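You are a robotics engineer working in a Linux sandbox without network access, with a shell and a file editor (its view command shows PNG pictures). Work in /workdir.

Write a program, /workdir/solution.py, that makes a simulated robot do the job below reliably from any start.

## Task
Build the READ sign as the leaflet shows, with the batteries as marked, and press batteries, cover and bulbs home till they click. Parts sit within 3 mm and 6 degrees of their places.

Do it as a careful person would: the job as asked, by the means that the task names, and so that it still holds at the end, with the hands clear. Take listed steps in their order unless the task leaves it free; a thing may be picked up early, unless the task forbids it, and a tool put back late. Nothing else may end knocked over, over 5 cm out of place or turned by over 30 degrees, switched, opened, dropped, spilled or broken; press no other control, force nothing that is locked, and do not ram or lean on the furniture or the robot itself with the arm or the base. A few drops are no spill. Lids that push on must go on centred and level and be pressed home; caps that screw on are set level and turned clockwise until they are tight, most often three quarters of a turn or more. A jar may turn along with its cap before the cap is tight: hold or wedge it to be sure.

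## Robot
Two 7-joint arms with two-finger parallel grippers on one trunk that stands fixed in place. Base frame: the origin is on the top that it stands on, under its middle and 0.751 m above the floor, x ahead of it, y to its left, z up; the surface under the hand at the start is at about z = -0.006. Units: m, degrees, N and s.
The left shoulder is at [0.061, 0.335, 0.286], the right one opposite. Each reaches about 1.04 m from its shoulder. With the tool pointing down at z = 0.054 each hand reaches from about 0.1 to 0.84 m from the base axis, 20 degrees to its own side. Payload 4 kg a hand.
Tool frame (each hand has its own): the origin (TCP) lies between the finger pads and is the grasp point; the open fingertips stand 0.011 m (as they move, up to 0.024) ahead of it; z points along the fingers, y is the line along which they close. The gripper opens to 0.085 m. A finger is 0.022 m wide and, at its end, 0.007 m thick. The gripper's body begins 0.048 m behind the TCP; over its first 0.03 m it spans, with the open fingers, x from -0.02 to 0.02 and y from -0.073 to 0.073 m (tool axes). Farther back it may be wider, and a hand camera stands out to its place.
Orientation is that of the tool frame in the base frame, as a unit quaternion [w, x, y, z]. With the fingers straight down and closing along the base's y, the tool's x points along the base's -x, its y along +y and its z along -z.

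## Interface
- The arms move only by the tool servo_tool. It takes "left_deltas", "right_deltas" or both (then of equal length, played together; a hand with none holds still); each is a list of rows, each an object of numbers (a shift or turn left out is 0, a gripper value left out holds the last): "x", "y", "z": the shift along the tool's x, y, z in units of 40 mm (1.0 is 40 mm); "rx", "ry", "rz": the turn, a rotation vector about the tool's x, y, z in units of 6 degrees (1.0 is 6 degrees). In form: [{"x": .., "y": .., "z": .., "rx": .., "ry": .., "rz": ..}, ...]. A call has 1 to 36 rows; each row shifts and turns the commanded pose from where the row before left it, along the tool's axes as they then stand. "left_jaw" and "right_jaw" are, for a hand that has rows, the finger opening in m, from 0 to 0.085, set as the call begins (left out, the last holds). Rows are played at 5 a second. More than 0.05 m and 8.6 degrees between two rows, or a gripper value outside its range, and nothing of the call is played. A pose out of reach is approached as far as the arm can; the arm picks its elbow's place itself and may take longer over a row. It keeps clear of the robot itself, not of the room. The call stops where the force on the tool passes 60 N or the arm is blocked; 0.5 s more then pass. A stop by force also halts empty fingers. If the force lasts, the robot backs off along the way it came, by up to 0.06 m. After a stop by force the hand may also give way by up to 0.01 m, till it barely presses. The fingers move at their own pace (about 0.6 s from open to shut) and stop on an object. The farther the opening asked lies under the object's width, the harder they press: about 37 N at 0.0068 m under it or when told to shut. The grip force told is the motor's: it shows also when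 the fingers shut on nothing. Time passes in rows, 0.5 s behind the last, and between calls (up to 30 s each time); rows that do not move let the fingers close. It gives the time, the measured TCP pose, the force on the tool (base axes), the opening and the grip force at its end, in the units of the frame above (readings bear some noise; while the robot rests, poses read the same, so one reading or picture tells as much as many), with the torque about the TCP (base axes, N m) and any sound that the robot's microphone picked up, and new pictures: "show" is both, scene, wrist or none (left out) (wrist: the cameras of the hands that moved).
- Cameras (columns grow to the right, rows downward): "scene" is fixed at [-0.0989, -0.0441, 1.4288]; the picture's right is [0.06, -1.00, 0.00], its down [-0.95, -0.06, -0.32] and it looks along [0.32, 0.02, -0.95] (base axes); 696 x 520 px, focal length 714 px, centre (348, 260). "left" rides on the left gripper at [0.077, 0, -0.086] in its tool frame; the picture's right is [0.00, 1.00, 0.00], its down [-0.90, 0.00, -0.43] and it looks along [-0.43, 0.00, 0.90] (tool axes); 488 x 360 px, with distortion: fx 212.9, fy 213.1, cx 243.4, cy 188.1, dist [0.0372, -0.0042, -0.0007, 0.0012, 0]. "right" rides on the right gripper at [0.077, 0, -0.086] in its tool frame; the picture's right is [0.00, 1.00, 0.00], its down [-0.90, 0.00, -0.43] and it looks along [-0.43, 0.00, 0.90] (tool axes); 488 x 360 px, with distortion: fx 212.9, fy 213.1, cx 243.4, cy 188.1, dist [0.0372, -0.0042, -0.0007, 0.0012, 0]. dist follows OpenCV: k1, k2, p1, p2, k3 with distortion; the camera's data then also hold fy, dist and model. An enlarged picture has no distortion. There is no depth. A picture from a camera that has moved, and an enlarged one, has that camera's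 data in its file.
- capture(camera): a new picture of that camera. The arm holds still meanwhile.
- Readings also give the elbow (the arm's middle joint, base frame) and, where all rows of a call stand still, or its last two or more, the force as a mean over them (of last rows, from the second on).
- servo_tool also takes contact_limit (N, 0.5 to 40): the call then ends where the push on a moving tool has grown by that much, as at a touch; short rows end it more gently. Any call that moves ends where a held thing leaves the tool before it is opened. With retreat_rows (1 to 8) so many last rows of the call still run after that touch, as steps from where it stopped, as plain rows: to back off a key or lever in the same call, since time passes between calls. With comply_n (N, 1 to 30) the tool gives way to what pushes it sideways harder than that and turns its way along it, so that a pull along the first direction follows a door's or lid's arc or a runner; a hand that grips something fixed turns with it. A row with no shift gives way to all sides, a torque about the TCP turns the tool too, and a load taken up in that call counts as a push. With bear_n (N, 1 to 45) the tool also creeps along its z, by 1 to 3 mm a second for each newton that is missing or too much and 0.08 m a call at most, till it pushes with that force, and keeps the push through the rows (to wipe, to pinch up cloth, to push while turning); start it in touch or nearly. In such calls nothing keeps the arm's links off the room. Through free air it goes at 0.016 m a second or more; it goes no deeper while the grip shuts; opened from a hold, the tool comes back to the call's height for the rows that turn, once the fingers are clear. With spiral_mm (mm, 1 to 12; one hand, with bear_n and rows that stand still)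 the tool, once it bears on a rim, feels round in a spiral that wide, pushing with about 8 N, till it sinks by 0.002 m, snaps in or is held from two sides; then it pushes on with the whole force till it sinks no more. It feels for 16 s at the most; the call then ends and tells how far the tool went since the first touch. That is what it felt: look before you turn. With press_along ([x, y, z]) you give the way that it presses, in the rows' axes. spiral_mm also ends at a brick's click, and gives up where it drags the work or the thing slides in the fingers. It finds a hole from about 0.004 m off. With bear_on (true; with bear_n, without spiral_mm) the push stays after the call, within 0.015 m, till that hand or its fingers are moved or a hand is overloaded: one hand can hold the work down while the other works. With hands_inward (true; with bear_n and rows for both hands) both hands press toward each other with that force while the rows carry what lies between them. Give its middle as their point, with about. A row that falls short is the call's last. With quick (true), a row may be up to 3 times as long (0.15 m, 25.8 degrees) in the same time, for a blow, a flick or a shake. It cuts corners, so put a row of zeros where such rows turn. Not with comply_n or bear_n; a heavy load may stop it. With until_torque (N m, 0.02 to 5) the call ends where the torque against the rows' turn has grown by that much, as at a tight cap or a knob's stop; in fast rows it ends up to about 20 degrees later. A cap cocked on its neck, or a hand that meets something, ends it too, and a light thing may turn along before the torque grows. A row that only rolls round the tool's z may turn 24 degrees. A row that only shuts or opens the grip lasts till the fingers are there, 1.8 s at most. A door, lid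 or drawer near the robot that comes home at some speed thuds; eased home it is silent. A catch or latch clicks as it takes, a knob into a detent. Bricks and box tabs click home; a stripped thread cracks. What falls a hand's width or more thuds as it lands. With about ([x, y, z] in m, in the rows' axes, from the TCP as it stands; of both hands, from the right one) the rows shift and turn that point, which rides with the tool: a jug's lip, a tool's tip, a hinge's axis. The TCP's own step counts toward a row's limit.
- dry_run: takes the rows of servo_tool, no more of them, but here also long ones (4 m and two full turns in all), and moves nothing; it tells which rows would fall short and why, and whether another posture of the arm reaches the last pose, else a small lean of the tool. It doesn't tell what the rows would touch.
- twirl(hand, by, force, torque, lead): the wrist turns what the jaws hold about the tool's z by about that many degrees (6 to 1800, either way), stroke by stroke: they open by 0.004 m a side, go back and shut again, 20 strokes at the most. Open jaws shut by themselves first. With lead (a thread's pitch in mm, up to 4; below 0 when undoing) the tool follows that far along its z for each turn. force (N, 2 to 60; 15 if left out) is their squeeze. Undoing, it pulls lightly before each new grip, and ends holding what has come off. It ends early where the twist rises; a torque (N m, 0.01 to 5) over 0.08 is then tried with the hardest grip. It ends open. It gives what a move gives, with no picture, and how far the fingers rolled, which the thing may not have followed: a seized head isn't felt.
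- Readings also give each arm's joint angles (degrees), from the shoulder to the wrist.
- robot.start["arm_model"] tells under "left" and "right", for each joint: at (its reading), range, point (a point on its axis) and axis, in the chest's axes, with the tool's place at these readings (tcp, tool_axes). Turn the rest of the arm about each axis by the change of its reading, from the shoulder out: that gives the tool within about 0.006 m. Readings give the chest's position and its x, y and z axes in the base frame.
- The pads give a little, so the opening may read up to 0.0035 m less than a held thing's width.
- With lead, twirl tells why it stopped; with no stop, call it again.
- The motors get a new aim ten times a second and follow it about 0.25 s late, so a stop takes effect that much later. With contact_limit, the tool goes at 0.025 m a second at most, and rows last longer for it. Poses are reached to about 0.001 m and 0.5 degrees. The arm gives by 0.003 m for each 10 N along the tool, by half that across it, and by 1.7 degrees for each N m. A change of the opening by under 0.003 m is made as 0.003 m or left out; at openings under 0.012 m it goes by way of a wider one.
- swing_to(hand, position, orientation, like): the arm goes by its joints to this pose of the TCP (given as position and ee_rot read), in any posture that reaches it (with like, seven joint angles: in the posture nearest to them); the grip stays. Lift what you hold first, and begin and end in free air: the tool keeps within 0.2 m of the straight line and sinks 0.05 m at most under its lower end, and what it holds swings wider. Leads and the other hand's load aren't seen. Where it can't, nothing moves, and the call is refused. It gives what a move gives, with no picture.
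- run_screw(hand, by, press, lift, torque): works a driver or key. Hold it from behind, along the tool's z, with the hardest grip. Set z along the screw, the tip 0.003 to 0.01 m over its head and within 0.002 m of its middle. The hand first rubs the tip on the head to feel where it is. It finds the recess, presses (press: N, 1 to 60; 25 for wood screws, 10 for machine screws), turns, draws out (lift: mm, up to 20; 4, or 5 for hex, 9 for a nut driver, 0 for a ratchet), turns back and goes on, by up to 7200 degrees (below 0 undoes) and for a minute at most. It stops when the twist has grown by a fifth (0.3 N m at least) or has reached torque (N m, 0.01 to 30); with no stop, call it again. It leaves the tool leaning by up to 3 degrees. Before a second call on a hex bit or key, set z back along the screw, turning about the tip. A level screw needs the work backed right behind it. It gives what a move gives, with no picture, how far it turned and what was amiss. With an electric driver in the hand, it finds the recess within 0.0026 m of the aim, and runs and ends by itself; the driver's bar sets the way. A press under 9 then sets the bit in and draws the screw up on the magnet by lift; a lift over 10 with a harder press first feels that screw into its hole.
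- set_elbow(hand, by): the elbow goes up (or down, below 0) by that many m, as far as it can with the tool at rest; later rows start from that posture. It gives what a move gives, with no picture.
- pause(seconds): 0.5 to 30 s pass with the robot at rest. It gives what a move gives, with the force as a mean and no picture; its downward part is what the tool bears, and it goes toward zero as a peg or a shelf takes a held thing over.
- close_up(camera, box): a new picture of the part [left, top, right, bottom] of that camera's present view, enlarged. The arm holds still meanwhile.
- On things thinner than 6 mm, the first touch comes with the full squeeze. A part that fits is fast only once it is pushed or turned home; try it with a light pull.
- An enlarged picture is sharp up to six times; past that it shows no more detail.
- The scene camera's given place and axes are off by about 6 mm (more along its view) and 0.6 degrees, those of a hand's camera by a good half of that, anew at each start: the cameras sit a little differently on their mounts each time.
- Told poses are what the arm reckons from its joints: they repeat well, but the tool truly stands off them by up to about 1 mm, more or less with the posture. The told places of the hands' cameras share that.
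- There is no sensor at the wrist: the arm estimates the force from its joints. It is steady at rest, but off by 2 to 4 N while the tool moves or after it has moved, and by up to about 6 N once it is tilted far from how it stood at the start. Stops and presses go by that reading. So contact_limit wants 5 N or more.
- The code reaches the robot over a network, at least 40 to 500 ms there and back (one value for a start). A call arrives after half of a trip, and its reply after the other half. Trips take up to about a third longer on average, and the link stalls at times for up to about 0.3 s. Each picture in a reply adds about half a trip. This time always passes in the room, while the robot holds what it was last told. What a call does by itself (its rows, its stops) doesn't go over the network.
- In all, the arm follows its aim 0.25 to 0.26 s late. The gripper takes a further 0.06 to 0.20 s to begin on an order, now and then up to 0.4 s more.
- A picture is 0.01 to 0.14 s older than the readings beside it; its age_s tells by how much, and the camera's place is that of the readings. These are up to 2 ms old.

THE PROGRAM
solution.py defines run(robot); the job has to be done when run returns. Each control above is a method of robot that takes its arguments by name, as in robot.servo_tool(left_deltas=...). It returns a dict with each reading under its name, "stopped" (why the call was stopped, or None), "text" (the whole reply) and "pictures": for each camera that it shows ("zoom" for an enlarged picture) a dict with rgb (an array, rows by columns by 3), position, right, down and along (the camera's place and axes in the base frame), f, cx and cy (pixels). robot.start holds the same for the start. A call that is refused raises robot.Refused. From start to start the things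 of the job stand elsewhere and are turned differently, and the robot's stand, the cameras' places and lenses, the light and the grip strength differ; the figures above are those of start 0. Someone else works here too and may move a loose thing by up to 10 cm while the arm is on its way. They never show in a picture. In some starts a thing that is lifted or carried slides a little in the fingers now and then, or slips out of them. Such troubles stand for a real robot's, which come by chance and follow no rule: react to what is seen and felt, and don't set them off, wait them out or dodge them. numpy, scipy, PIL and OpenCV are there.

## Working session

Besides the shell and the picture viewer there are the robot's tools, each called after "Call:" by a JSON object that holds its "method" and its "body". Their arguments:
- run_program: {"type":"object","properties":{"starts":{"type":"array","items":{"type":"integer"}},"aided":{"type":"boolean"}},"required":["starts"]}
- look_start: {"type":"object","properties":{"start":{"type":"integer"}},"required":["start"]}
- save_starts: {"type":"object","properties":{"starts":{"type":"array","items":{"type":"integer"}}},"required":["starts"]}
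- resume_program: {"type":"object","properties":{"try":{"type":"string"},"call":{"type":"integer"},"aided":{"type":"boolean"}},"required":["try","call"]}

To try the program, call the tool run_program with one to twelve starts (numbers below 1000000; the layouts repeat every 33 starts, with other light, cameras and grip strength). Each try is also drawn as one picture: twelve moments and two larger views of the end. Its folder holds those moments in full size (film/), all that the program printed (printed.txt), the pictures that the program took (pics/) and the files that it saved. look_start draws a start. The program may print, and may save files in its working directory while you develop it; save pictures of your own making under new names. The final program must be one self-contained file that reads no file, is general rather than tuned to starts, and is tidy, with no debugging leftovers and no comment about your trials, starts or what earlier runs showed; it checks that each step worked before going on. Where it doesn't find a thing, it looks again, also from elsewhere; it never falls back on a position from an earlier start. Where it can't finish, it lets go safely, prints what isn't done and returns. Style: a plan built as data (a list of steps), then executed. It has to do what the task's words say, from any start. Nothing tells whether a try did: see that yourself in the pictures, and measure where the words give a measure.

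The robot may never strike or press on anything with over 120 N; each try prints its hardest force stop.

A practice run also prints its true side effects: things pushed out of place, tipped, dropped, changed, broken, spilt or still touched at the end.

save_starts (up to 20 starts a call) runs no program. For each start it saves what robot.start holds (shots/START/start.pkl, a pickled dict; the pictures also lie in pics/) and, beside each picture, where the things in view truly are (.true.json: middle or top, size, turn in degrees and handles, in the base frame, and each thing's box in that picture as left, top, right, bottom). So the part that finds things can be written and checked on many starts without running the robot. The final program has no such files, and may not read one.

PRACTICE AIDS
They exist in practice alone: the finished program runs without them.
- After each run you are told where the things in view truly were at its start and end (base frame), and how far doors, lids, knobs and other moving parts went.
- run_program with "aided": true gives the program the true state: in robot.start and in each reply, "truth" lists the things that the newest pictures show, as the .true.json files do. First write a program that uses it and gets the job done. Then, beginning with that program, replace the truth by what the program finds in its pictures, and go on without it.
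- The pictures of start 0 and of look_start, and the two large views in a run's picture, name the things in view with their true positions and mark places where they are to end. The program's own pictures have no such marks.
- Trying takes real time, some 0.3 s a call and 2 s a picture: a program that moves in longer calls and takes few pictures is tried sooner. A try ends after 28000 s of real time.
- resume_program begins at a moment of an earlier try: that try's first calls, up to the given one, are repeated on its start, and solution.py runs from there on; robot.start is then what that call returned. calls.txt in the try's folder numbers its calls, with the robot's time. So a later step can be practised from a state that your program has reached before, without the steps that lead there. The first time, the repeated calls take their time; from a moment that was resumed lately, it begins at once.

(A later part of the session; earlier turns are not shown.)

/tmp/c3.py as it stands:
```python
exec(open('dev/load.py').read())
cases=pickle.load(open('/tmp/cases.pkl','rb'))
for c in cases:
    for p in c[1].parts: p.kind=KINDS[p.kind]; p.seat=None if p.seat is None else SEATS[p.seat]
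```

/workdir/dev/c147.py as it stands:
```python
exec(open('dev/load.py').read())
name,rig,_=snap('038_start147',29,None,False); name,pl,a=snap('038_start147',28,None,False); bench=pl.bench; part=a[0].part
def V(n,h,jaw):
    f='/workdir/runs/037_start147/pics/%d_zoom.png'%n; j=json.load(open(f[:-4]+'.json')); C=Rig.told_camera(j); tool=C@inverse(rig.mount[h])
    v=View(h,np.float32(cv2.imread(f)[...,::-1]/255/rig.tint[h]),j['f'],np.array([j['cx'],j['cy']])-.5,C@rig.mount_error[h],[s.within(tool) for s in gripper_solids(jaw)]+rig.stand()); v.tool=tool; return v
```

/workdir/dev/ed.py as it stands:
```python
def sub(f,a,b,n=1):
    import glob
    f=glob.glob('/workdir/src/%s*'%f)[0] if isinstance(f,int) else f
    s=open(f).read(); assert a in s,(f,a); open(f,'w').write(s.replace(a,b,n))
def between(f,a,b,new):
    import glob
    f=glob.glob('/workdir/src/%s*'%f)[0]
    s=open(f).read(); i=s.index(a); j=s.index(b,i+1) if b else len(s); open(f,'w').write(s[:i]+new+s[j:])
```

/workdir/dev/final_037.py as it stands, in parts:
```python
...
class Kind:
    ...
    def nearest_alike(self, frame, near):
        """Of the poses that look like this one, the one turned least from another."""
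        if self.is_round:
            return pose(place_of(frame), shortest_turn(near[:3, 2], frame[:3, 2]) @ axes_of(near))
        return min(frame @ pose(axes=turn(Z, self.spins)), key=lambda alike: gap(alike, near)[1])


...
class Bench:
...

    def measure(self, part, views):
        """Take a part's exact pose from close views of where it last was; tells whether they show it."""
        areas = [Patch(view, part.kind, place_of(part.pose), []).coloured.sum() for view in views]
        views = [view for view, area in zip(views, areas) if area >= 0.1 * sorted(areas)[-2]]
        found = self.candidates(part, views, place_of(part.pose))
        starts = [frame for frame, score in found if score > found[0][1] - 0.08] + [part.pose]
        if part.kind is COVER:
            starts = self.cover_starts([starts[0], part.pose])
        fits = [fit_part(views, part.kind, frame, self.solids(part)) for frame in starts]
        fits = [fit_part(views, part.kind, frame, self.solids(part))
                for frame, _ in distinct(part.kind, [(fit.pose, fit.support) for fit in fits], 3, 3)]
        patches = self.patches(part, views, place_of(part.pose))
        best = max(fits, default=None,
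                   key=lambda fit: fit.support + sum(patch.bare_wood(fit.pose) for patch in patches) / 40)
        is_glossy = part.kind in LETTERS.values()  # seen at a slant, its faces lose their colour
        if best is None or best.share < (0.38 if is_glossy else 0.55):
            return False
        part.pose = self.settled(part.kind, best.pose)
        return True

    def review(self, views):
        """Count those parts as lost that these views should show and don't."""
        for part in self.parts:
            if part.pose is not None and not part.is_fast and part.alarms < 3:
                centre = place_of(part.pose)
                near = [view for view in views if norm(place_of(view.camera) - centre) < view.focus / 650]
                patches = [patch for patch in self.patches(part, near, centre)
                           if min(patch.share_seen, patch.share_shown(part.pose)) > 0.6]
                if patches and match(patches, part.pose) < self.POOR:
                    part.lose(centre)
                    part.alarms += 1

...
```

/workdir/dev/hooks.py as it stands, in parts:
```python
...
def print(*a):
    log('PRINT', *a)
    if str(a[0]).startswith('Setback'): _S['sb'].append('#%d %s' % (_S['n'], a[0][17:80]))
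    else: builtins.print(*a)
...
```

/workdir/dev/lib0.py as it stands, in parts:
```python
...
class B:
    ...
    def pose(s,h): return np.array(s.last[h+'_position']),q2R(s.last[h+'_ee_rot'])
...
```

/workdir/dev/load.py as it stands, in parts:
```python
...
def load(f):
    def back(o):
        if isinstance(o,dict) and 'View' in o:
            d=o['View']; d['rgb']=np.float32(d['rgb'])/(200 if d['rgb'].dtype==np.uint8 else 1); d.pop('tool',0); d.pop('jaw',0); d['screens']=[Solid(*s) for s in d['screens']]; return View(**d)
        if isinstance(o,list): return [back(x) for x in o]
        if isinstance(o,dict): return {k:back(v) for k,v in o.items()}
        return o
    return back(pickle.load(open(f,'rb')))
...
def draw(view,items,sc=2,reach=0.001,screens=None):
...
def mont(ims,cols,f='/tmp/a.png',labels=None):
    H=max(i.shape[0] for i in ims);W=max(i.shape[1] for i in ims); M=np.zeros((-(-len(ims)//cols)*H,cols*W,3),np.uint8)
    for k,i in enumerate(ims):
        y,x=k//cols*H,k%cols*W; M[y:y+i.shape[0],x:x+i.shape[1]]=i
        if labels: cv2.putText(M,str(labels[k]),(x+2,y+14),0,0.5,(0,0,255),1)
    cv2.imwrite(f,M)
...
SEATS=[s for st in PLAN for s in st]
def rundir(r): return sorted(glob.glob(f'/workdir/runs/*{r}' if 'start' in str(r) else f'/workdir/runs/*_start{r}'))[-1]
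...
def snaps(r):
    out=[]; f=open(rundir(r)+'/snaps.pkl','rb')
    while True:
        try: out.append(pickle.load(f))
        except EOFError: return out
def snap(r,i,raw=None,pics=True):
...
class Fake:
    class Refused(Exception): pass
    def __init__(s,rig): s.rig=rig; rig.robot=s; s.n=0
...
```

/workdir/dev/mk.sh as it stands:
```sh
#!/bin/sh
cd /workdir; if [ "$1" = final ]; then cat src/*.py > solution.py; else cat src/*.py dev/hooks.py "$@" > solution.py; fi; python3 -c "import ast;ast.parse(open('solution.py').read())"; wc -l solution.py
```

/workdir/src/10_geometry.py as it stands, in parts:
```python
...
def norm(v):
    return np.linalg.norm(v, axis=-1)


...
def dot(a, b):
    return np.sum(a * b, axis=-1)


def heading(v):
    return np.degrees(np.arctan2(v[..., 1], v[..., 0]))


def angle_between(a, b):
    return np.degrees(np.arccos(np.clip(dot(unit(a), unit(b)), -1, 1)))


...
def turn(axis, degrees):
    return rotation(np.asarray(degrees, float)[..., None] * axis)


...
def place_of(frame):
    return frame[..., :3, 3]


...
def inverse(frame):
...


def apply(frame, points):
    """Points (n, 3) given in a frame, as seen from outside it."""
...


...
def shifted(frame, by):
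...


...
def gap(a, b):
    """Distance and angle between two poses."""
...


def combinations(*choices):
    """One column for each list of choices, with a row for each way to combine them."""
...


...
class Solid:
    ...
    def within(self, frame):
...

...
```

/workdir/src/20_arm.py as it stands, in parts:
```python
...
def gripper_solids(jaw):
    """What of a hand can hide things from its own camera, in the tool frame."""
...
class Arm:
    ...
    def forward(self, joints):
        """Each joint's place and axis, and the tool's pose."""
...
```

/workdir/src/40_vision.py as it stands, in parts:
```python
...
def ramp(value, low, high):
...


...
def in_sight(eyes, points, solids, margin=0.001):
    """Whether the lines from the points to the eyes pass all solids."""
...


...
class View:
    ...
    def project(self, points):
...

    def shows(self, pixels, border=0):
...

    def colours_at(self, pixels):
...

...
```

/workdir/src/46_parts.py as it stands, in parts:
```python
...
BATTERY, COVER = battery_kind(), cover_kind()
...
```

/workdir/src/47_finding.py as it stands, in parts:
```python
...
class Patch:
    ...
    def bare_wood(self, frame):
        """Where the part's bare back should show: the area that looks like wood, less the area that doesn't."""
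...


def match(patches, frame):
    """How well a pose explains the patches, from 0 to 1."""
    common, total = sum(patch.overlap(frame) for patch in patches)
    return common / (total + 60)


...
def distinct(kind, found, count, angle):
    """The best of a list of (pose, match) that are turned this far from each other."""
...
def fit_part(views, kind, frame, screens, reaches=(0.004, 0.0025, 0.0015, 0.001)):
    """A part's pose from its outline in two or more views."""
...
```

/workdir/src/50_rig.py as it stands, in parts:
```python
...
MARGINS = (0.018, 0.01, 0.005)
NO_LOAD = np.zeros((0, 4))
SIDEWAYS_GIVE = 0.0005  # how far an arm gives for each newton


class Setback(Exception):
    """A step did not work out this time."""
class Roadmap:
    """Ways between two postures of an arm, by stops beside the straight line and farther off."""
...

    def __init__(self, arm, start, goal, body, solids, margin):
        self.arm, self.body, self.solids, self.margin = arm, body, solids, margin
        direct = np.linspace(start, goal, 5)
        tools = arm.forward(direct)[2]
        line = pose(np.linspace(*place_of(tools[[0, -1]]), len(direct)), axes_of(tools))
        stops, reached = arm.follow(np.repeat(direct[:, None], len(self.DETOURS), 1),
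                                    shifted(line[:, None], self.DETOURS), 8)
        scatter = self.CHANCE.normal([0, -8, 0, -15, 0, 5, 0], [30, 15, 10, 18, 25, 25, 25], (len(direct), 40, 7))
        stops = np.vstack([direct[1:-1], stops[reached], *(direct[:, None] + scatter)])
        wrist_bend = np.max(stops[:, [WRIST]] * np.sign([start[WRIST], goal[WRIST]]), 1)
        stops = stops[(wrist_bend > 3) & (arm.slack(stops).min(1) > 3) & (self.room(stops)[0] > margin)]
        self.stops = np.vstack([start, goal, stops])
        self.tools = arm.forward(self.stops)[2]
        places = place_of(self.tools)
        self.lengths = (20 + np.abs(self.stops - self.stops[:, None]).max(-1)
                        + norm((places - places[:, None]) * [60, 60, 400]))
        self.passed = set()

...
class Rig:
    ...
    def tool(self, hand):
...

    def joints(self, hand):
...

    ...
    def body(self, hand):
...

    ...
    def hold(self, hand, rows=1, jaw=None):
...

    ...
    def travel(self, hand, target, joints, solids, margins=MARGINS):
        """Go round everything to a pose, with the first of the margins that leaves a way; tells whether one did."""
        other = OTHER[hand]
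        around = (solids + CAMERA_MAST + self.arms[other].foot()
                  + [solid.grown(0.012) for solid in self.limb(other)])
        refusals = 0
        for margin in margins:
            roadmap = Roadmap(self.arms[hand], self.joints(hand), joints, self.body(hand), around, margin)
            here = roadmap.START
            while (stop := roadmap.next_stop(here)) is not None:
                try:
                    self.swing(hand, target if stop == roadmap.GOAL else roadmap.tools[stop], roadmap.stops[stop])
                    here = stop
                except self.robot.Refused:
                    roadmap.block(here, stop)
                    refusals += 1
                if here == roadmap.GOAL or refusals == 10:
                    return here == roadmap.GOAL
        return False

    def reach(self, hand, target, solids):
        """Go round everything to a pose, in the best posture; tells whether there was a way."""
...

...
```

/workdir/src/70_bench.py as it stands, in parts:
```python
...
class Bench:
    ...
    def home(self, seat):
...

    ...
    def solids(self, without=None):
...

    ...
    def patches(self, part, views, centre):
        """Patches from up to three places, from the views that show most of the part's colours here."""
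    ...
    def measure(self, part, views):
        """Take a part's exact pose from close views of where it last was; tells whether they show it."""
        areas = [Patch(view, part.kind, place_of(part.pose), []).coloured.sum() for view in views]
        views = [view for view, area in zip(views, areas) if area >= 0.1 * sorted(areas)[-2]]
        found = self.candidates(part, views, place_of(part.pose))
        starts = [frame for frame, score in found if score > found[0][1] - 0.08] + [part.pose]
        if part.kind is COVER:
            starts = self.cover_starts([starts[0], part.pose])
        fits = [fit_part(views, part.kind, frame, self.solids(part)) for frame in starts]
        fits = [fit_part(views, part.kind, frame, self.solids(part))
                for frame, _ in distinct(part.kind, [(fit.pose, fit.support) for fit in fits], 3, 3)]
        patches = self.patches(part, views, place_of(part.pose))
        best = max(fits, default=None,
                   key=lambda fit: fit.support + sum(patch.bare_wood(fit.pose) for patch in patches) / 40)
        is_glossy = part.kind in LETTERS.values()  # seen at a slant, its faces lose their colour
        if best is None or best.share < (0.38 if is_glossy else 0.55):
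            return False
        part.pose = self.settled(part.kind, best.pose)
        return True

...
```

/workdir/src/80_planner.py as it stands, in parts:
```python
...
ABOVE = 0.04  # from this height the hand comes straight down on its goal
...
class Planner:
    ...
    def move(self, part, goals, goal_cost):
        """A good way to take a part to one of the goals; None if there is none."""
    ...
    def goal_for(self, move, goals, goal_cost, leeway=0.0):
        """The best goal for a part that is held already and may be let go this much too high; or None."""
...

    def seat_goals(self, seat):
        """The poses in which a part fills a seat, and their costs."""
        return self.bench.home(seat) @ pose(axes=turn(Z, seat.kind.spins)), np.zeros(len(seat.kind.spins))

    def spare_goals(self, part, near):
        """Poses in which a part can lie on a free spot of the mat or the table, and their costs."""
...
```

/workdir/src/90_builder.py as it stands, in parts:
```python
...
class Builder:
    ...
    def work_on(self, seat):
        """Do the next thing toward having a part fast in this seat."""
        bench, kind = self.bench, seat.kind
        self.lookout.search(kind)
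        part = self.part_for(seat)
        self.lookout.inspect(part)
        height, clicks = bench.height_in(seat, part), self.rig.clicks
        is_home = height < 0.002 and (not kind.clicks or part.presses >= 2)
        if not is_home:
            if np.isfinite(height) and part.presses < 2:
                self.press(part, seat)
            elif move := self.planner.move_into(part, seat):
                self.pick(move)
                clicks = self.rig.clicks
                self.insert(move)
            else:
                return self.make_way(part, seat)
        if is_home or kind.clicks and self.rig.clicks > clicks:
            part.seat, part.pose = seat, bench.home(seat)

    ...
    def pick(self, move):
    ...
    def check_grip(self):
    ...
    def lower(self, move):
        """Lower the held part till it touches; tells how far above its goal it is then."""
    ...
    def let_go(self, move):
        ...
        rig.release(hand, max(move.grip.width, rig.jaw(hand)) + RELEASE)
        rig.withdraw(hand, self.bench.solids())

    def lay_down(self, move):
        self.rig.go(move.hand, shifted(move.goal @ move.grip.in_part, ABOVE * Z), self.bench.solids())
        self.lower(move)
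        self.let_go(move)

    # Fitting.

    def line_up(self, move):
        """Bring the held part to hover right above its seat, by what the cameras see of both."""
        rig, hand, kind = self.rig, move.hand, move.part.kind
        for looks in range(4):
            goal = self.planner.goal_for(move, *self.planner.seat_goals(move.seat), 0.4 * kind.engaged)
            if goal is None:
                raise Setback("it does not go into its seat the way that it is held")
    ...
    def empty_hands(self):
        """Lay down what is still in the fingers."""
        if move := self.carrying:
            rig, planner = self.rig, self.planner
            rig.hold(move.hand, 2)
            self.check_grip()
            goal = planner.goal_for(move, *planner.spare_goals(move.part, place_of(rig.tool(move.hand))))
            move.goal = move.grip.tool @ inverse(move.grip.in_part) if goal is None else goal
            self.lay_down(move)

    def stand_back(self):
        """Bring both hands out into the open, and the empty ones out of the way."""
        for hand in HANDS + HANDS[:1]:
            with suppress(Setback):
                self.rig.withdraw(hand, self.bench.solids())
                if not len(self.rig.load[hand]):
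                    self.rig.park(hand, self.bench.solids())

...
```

View /tmp/a.png

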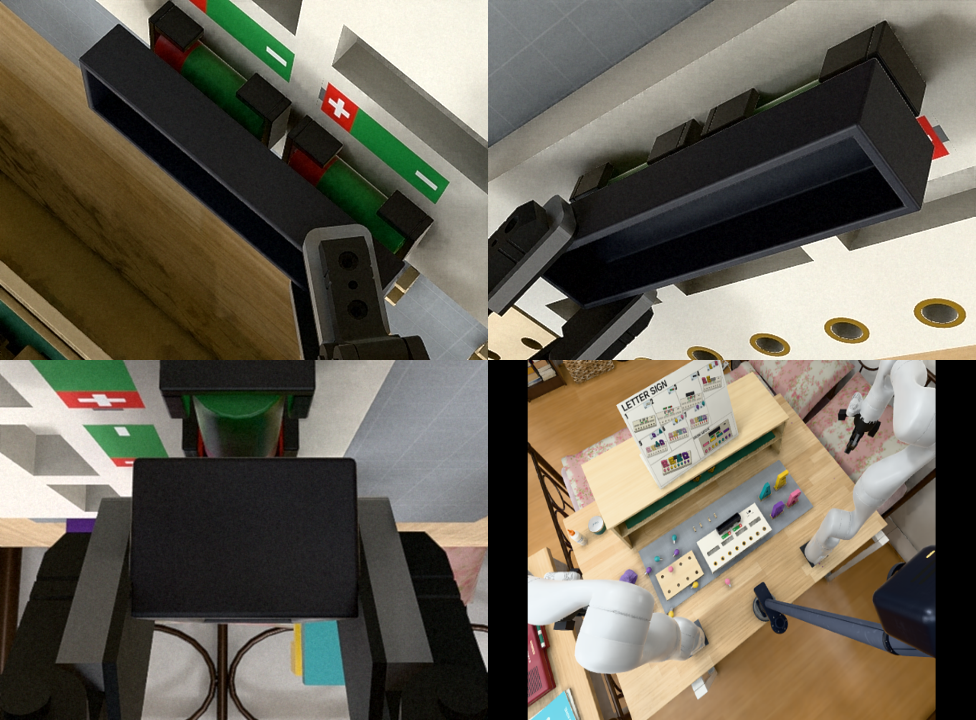

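```bash
cd /workdir && export OMP_NUM_THREADS=1 && cat > /tmp/e.py <<'E'
exec(open('dev/ed.py').read())
sub(47,'''def match(patches, frame):''','''def seems_flipped(view, frame, screens):
    """How surely a view shows the cover's other broad side than this pose has there, from 0 to 1.

    The open side is a dark hollow between two lighter rims; the closed one is even.
    """
    eye = place_of(view.camera)
    side = np.sign(dot(eye - place_of(frame), frame[:3, 2]))
    face = apply(frame, combinations(range(-55, 56), range(-13, 14), [10 * side]).T / 1000).reshape(111, -1, 3)
    pixels = view.project(face)
    clear = np.all(view.shows(pixels) & in_sight(eye, face, screens + view.screens), 1)
    if not clear.any():
        return 0.0
    across = np.log(view.colours_at(pixels[clear]).mean(-1) + 0.02).mean(0)
    hollow = ramp(min(across[:2].mean(), across[-2:].mean()) - across[3:-3].min(), 0.1, 0.35)
    return (clear.mean() * ramp(angle_between(eye - face.mean((0, 1)), side * frame[:3, 2]), 80, 68)
            * (hollow if side > 0 else 1 - hollow))


def match(patches, frame):''')
E
python3 /tmp/e.py; cat > /tmp/c8.py <<'E'
exec(open('/tmp/c3.py').read())
R=[]
for n,b,p,views,T in cases:
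    R.append([sum(seems_flipped(v,T@pose(axes=turn(Y,r)),b.solids(p)) for v in views) for r in (0,180)]+[n])
for r in sorted(R,key=lambda r:r[1]-r[0])[:6]: print(r)
print(sorted(R,key=lambda r:-r[0])[:3])
exec(open('dev/c147.py').read())
for trip in ((265,269,272),(281,285,288),(298,303,306)):
    vs=[V(trip[0],'right',.02),V(trip[1],'right',.02)]; l=V(trip[2],'left',.029); scr=[s.within(l.tool) for s in gripper_solids(.029)]
    T=shifted(bench.home(SEATS[2]),.02*Z)@pose(axes=turn(Y,180)); f=fit_part(vs,COVER,T,scr); print(f.hits,f.wanted,[[round(seems_flipped(v,f.pose@pose(axes=turn(Y,r)),scr),2) for v in vs] for r in (0,180)])
E
python3 /tmp/c8.py
```

```text
[np.float64(1.0), np.float64(0.0), '037_147']
[0.0, 0.0, '021_start59 S18']
[np.float64(0.0), np.float64(0.0), '026_start67 S19']
[0.0, 0.0, '026_start68 S3']
[np.float64(0.0), np.float64(1.0), '038_start147 S32']
[np.float64(0.9023496806621552), np.float64(2.0976474285125732), '018_start44 S37']
[[np.float64(1.0), np.float64(0.0), '037_147'], [np.float64(0.9023496806621552), np.float64(2.0976474285125732), '018_start44 S37'], [np.float64(0.69691202044487), np.float64(2.303091526031494), '018_start48 S33']]
[ 51 138] [105 195] [[np.float64(0.95), np.float64(1.0)], [np.float64(0.0), np.float64(0.0)]]
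[ 64 113] [100 200] [[np.float64(0.6), np.float64(0.84)], [np.float64(0.0), np.float64(0.16)]]
[ 72 150] [128 202] [[np.float64(1.0), np.float64(1.0)], [np.float64(0.0), np.float64(0.0)]]
```

```bash
cd /workdir && export OMP_NUM_THREADS=1 && cat > /tmp/e.py <<'E'
exec(open('dev/ed.py').read())
between(47,'''    face = apply(frame, combinations(range(-55''','''    hollow = ramp''','''    face = apply(frame, combinations(range(-13, 14), range(-55, 56), [10 * side]).T / 1000).reshape(27, -1, 3)
    pixels = view.project(face)
    clear = np.all(view.shows(pixels) & in_sight(eye, face, screens + view.screens), 0)
    if not clear.any():
        return 0.0
    across = np.log(view.colours_at(pixels[:, clear]).mean(-1) + 0.02).mean(1)
''')
E
python3 /tmp/e.py; python3 /tmp/c8.py
```

```text
[np.float64(0.2740523622299953), np.float64(0.0), '026_start67 S19']
[np.float64(0.07933149063909375), np.float64(0.23598381527909287), '021_start59 S18']
[np.float64(0.0), np.float64(0.8558558558558558), '026_start68 S3']
[np.float64(0.0), np.float64(1.0), '038_start147 S32']
[np.float64(0.0), np.float64(1.0), '037_147']
[np.float64(0.0), np.float64(2.036036036036036), '026_start74 S3']
[[np.float64(0.2740523622299953), np.float64(0.0), '026_start67 S19'], [np.float64(0.25843390822410583), np.float64(2.7415660619735718), '021_start53 S39'], [np.float64(0.248509019613266), np.float64(2.7514909505844116), '026_start68 S20']]
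[ 51 138] [105 195] [[np.float64(0.0), np.float64(0.0)], [np.float64(0.76), np.float64(0.82)]]
[ 64 113] [100 200] [[np.float64(0.49), np.float64(0.0)], [np.float64(0.0), np.float64(0.83)]]
[ 72 150] [128 202] [[np.float64(0.0), np.float64(0.0)], [np.float64(0.83), np.float64(0.85)]]
```

```bash
cd /workdir && export OMP_NUM_THREADS=1 && cat > /tmp/c9.py <<'E'
exec(open('/tmp/c3.py').read())
ims=[]
for n,b,p,views,T in cases:
    if n in ('026_start67 S19','021_start59 S18','026_start68 S3'): ims+=[draw(v,[(COVER.pieces,T)],1) for v in views]; print(n,len(views))
mont(ims,3)
E
python3 /tmp/c9.py; grep -n "S19" -A12 runs/026_start67/log.txt | grep -v "#" | cut -c1-170 | head -20; grep -c Setback runs/026_start67/log.txt; ls runs/026_start67/pics/*_zoom.png | wc -l
```

```text
021_start59 S18 3
026_start67 S19 3
026_start68 S3 3
137:  measure S19 <cover [ 370.7 -106.8   33.7] z[81  3]> . -> True 8s
138-  measure S20 <battery [321.2 -24.9  42.8] z[ 89 -85]> . -> True 1s
139-  review S21 . -> None 0s
140- press  <battery [321.2 -24.9  42.8] z[ 89 -85]> seat1
141-  press S22 <battery [321.3 -24.9  36.6] z[ 89 -85]> -> . 0s
147-work_on  seat2
148- inspect  <cover [ 370.7 -106.8   33.7] z[81  3]>
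--
908: review S190 . -> None 0s
909: discover S191 . -> None <letter A [272.9 -37.   65.2] z[  91 -176]> 18s
910- inspect  <letter A [272.9 -37.   65.2] z[  91 -176]>
914:  track_sign S192 . -> True 0s sign [-0.2 -0.8  0. ] -0.06
915:  measure S193 <letter D [ 278.5 -115.1   64.6] z[  89 -175]> . -> True 4s
916:  measure S194 <letter A [272.9 -37.   65.2] z[  91 -176]> . -> False 9s
917:  review S195 . -> None 0s
918-PRINT Setback with the letter A: the letter A or something near it has moved
920-work_on  seat5
924: review S196 . -> None 0s
925: discover S197 . -> None <letter A [273.6 -38.   64.5] z[  92 -175]> 18s
926- inspect  <letter A [273.6 -38.   64.5] z[  92 -175]>
18
491
```

View /tmp/a.png

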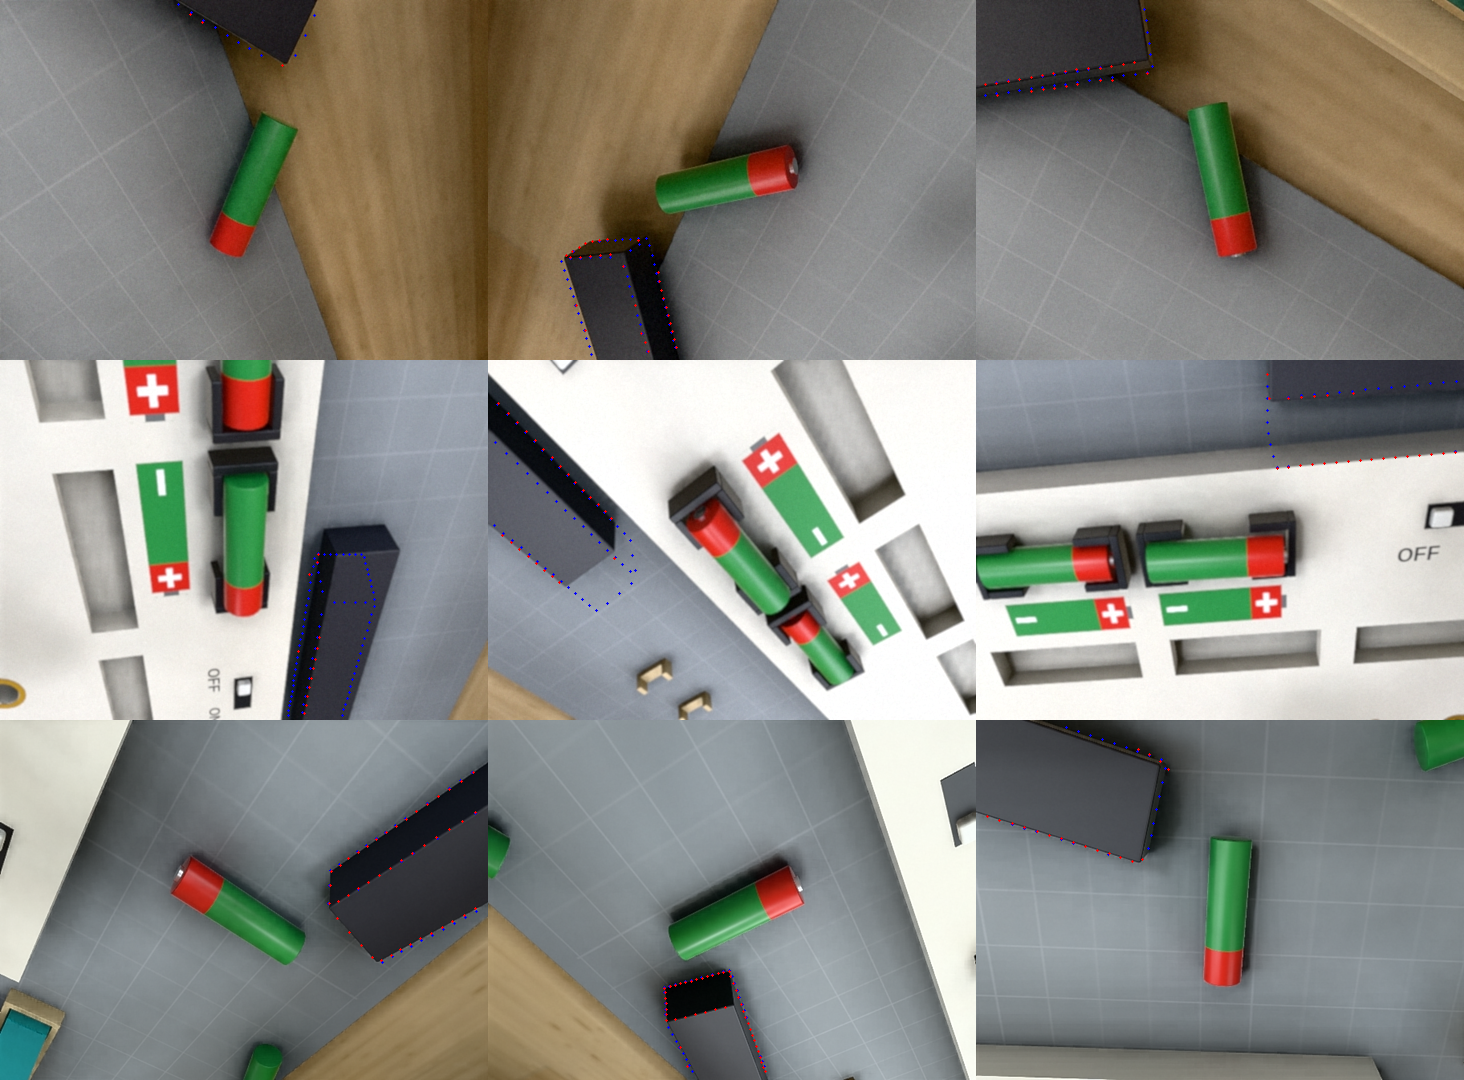

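```bash
cd /workdir && export OMP_NUM_THREADS=1 && cat > /tmp/e.py <<'E'
exec(open('dev/ed.py').read())
sub(47,"range(-55, 56), [10 * side]).T / 1000).reshape(27, -1, 3)","range(-54, 55, 2), [10 * side]).T / 1000).reshape(27, -1, 3)")
sub(47,"clear = np.all(view.shows(pixels) & in_sight(eye, face, screens + view.screens), 0)","clear = view.shows(pixels).all(0) & in_sight(eye, face[::13], screens + view.screens).all(0)")
between(70,"        fits = [fit_part(views, part.kind, frame, self.solids(part)) for frame in starts]","        is_glossy =",'''        screens, patches = self.solids(part), self.patches(part, views, place_of(part.pose))

        def merit(fit):
            if part.kind is COVER:
                return fit.support - 40 * sum(seems_flipped(view, fit.pose, screens) for view in views)
            return fit.support + sum(patch.bare_wood(fit.pose) for patch in patches) / 40

        fits = [fit_part(views, part.kind, frame, screens) for frame in starts]
        best = max((fit_part(views, part.kind, frame, screens)
                    for frame, _ in distinct(part.kind, [(fit.pose, merit(fit)) for fit in fits], 3, 3)), key=merit)
''')
sub(70,"if best is None or best.share <","if best.share <")
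# loaded swings
sub(50,"def __init__(self, arm, start, goal, body, solids, margin):","def __init__(self, arm, start, goal, body, solids, margin, most_turn):")
sub(50,'''        self.tools = arm.forward(self.stops)[2]
        places = place_of(self.tools)
        self.lengths = (20 + np.abs(self.stops - self.stops[:, None]).max(-1)
                        + norm((places - places[:, None]) * [60, 60, 400]))
''','''        _, axes, self.tools = arm.forward(self.stops)
        places, legs = place_of(self.tools), self.stops - self.stops[:, None]
        self.lengths = 20 + np.abs(legs).max(-1) + norm((places - places[:, None]) * [60, 60, 400])
        turns = norm(legs @ axes)
        self.lengths[np.maximum(turns, turns.T) > most_turn] = np.inf
''')
sub(50,'''        refusals = 0
        for margin in margins:
            roadmap = Roadmap(self.arms[hand], self.joints(hand), joints, self.body(hand), around, margin)
''','''        most_turn, refusals = LOADED_TURN if len(self.load[hand]) else np.inf, 0
        for margin in margins:
            roadmap = Roadmap(self.arms[hand], self.joints(hand), joints, self.body(hand), around, margin, most_turn)
''')
sub(50,'''NO_LOAD = np.zeros((0, 4))
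''','''NO_LOAD = np.zeros((0, 4))
LOADED_TURN = 135  # how far a hand that holds something may turn in one swing
''')
# laying down
sub(80,'''    def seat_goals(self, seat):''','''    def places_to_leave(self, move):
        """Poses in which to lay a held part down, the best first; at last the one that it was taken from."""
        held = replace(move, goal=self.rig.tool(move.hand) @ inverse(move.grip.in_part))
        goals, cost = self.spare_goals(move.part, place_of(held.goal))
        for _ in range(3):
            if (goal := self.goal_for(held, goals, cost, 0.002)) is None:
                break
            yield goal
            cost = cost + 20 * (gap(goal, goals)[1] < 45)
        yield move.grip.tool @ inverse(move.grip.in_part)

    def seat_goals(self, seat):''')
between(90,"    def lay_down(self, move):","    # Fitting.",'''    def lay_down(self, move, goals):
        """Lay the held part at the first of these goals that there is a way to."""
        for goal in goals:
            if self.rig.reach(move.hand, shifted(goal @ move.grip.in_part, ABOVE * Z), self.bench.solids()):
                move.goal = goal
                self.lower(move)
                return self.let_go(move)
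        raise Setback(f"no clear way to lay the {move.part.kind.name} down")

''')
sub(90,'''            self.pick(move)
            self.lay_down(move)
''','''            self.pick(move)
            self.lay_down(move, [move.goal])
''')
between(90,"            rig, planner = self.rig, self.planner\n            rig.hold(move.hand, 2)","    def stand_back",'''            self.rig.hold(move.hand, 2)
            self.check_grip()
            self.lay_down(move, self.planner.places_to_leave(move))

''')
E
python3 /tmp/e.py; dev/lg 147 >/dev/null; grep -n "S2[6-9]\|S3[0-4]\|REFUSED\|PRINT" runs/038_start147/log.txt | cut -c1-200 | head -40
cat > /tmp/t1.py <<'E'
exec(open('dev/load.py').read())
class F2(Fake):
    def swing_to(s,hand,position,orientation,like):
        T=s.rig.arms[hand].forward(np.linspace(s.rig.joints(hand),like,40))[2]; tot=gap(T[:-1],T[1:])[1].sum(); mx=gap(T[0],T)[1].max()
        print('   leg',np.int32(like),'turn %d max %d'%(tot,mx))
        if tot>155: print('REFUSED'); raise s.Refused()
        return Fake.swing_to(s,hand,position,orientation,like)
for k in range(4):
    name,rig,a=snap('038_start147',29,None,False); F2(rig); print(np.int32(rig.joints(a[0]))); t=time.time(); print(rig.reach(*a),time.time()-t)
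name,pl,a=snap('038_start147',30,None,False); print(name)
for g in pl.places_to_leave(a[0]): print(place_of(g)*1e3,angle_between(g[:3,2],Z),heading(g[:3,1]))
E
python3 /tmp/t1.py
```

```text
156: move S26 <cover [522.4 -86.3  16.7] z[14  2]> . . -> <left lean 60/63 w29+19 tip[-0.  35.4  2.5] c22.9> 1s
162:  review S27 . -> None 0s
169:  goal_for S28 <left lean 60/63 w29+19 tip[-0.  35.4  2.5] c22.9> . . 0.0024 -> . 0s
171:      REFUSED swing_to left it found no way there; nothing moved
172:      REFUSED swing_to left it found no way there; nothing moved
173:      REFUSED swing_to left it found no way there; nothing moved
174:      REFUSED swing_to left it found no way there; nothing moved
175:      REFUSED swing_to left it found no way there; nothing moved
176:      REFUSED swing_to left it found no way there; nothing moved
177:      REFUSED swing_to left it found no way there; nothing moved
178:      REFUSED swing_to left it found no way there; nothing moved
179:      REFUSED swing_to left it found no way there; nothing moved
180:      REFUSED swing_to left it found no way there; nothing moved
181:  go failed S29
182:PRINT Setback with the cover: no clear way for the left arm
184:goal_for S30 <left lean 60/63 w29+19 tip[-0.  35.4  2.5] c22.9> . . -> . 0s
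204:  track_sign S31 . -> True 0s sign [0.  0.6 0. ] -0.05
205:  measure S32 <cover [446.2 -99.6  71. ] z[  89 -119]> . -> True 10s
206:  review S33 . -> None 0s
207: move S34 <cover [446.2 -99.6  71. ] z[  89 -119]> . . -> <right lean 40/49 w29+12 tip[-0.  -6.1 -0.5] c11.1> 1s
902:PRINT The sign is built.
[ 42  38  20 110 -91  71 132]
   leg [  20   52   -4  136 -117   89   72] turn 113 max 113
   leg [ -6  50 -20 130 -95  53 -53] turn 118 max 117
   leg [ -25   62  -40  134 -104   29 -161] turn 127 max 127
True 0.07537484169006348
[ 42  38  20 110 -91  71 132]
   leg [ 28  30   4 119 -90  58  46] turn 91 max 91
   leg [ 10  32 -13 126 -93  47 -31] turn 91 max 91
   leg [  -9   41  -32  131  -96   37 -104] turn 89 max 89
   leg [ -25   62  -40  134 -104   29 -161] turn 85 max 85
True 0.09054446220397949
[ 42  38  20 110 -91  71 132]
   leg [ 28  30   4 119 -90  58  46] turn 91 max 91
   leg [ 10  32 -13 126 -93  47 -31] turn 91 max 91
   leg [  -9   41  -32  131  -96   37 -104] turn 89 max 89
   leg [ -25   62  -40  134 -104   29 -161] turn 85 max 85
True 0.10023713111877441
[ 42  38  20 110 -91  71 132]
   leg [ 28  30   4 119 -90  58  46] turn 91 max 91
   leg [ 10  32 -13 126 -93  47 -31] turn 91 max 91
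   leg [  -9   41  -32  131  -96   37 -104] turn 89 max 89
   leg [ -25   62  -40  134 -104   29 -161] turn 85 max 85
True 0.09166717529296875
goal_for
[ 163.3  -210.69   63.98] 89.99999999999999 151.8249759638006
[ 163.3  -210.69   63.98] 89.99999999999999 -148.17502403619943
[ 163.3  -210.69   63.98] 89.99999999999999 -28.17502403619943
[530.95 -82.56  16.74] 14.156811843478511 119.71261857369859
```

```bash
cd /workdir && export OMP_NUM_THREADS=1 && cat > /tmp/r1.py <<'E'
exec(open('/tmp/c3.py').read())
C={(r+' S%d'%i):b for r,i,ok,b,T in pickle.load(open('/tmp/cov0.pkl','rb'))+pickle.load(open('/tmp/cov1.pkl','rb'))}
t=time.time()
for n,b,p,views,T in cases[::-1][:60]:
    p.pose=C.get(n,T@pose(axes=turn(Y,180))); ok=b.measure(p,views); d,a=gap(COVER.nearest_alike(p.pose,T),T)
    if not ok or d>.001 or a>2 or n=='037_147': print(n,ok,'%.1f %.0f'%(d*1e3,a),flush=True)
print('cover done',time.time()-t)
E
cat > /tmp/r2.py <<'E'
exec(open('dev/load.py').read())
src=open('dev/final_037.py').read(); i=src.index('    def measure(self'); j=src.index('    def review(self')
import textwrap; exec(textwrap.dedent(src[i:j]).replace('def measure','def old_measure'))
t=time.time(); n=0
for r in sorted(glob.glob('runs/031_*')):
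    r=r[5:]; S=snaps(r); L=open(rundir(r)+'/log.txt').read()
    for i in re.findall(r'measure S(\d+) <letter',L):
        if time.time()-t>480: break
        name,b,a=snap(r,int(i),S[int(i)]); p0=a[0].pose; o=old_measure(b,*a); T=a[0].pose; a[0].pose=p0; k=b.measure(*a); d,an=gap(a[0].pose,T); n+=1
        if o!=k or d>.0005 or an>1: print(r,i,o,k,d,an,flush=True)
print('letters',n)
E
(python3 /tmp/r1.py & python3 /tmp/r2.py; wait)
```

```text
037_147 True 0.3 0
031_start105 159 True True 0.0009071055884986828 0.5631276627474114
026_start67 S19 True 0.8 69
letters 54
cover done 535.4282009601593
```

```bash
cd /workdir && rm -f /tmp/cases.pkl && dev/mk.sh final && awk 'length>120{print FILENAME": "FNR}' solution.py; python3 - <<'E'
import ast,re,collections
s=open('/workdir/solution.py').read(); t=ast.parse(s); c=collections.Counter(re.findall(r'\w+',s))
names={n.name for n in ast.walk(t) if isinstance(n,(ast.FunctionDef,ast.ClassDef))}|{n.id for n in ast.walk(t) if isinstance(n,ast.Name)}
print([n for n in names if c[n]==1 and n not in dir(__builtins__)])
exec(s,{'__name__':'__main__'})
E
cp solution.py dev/final_040.py; grep -n "open(\|pickle\|truth" solution.py; df -h /workdir | tail -1
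```

```text
2348 solution.py
['__getitem__', '__post_init__']
/dev/vda        252G   10G   72G  13% /
```

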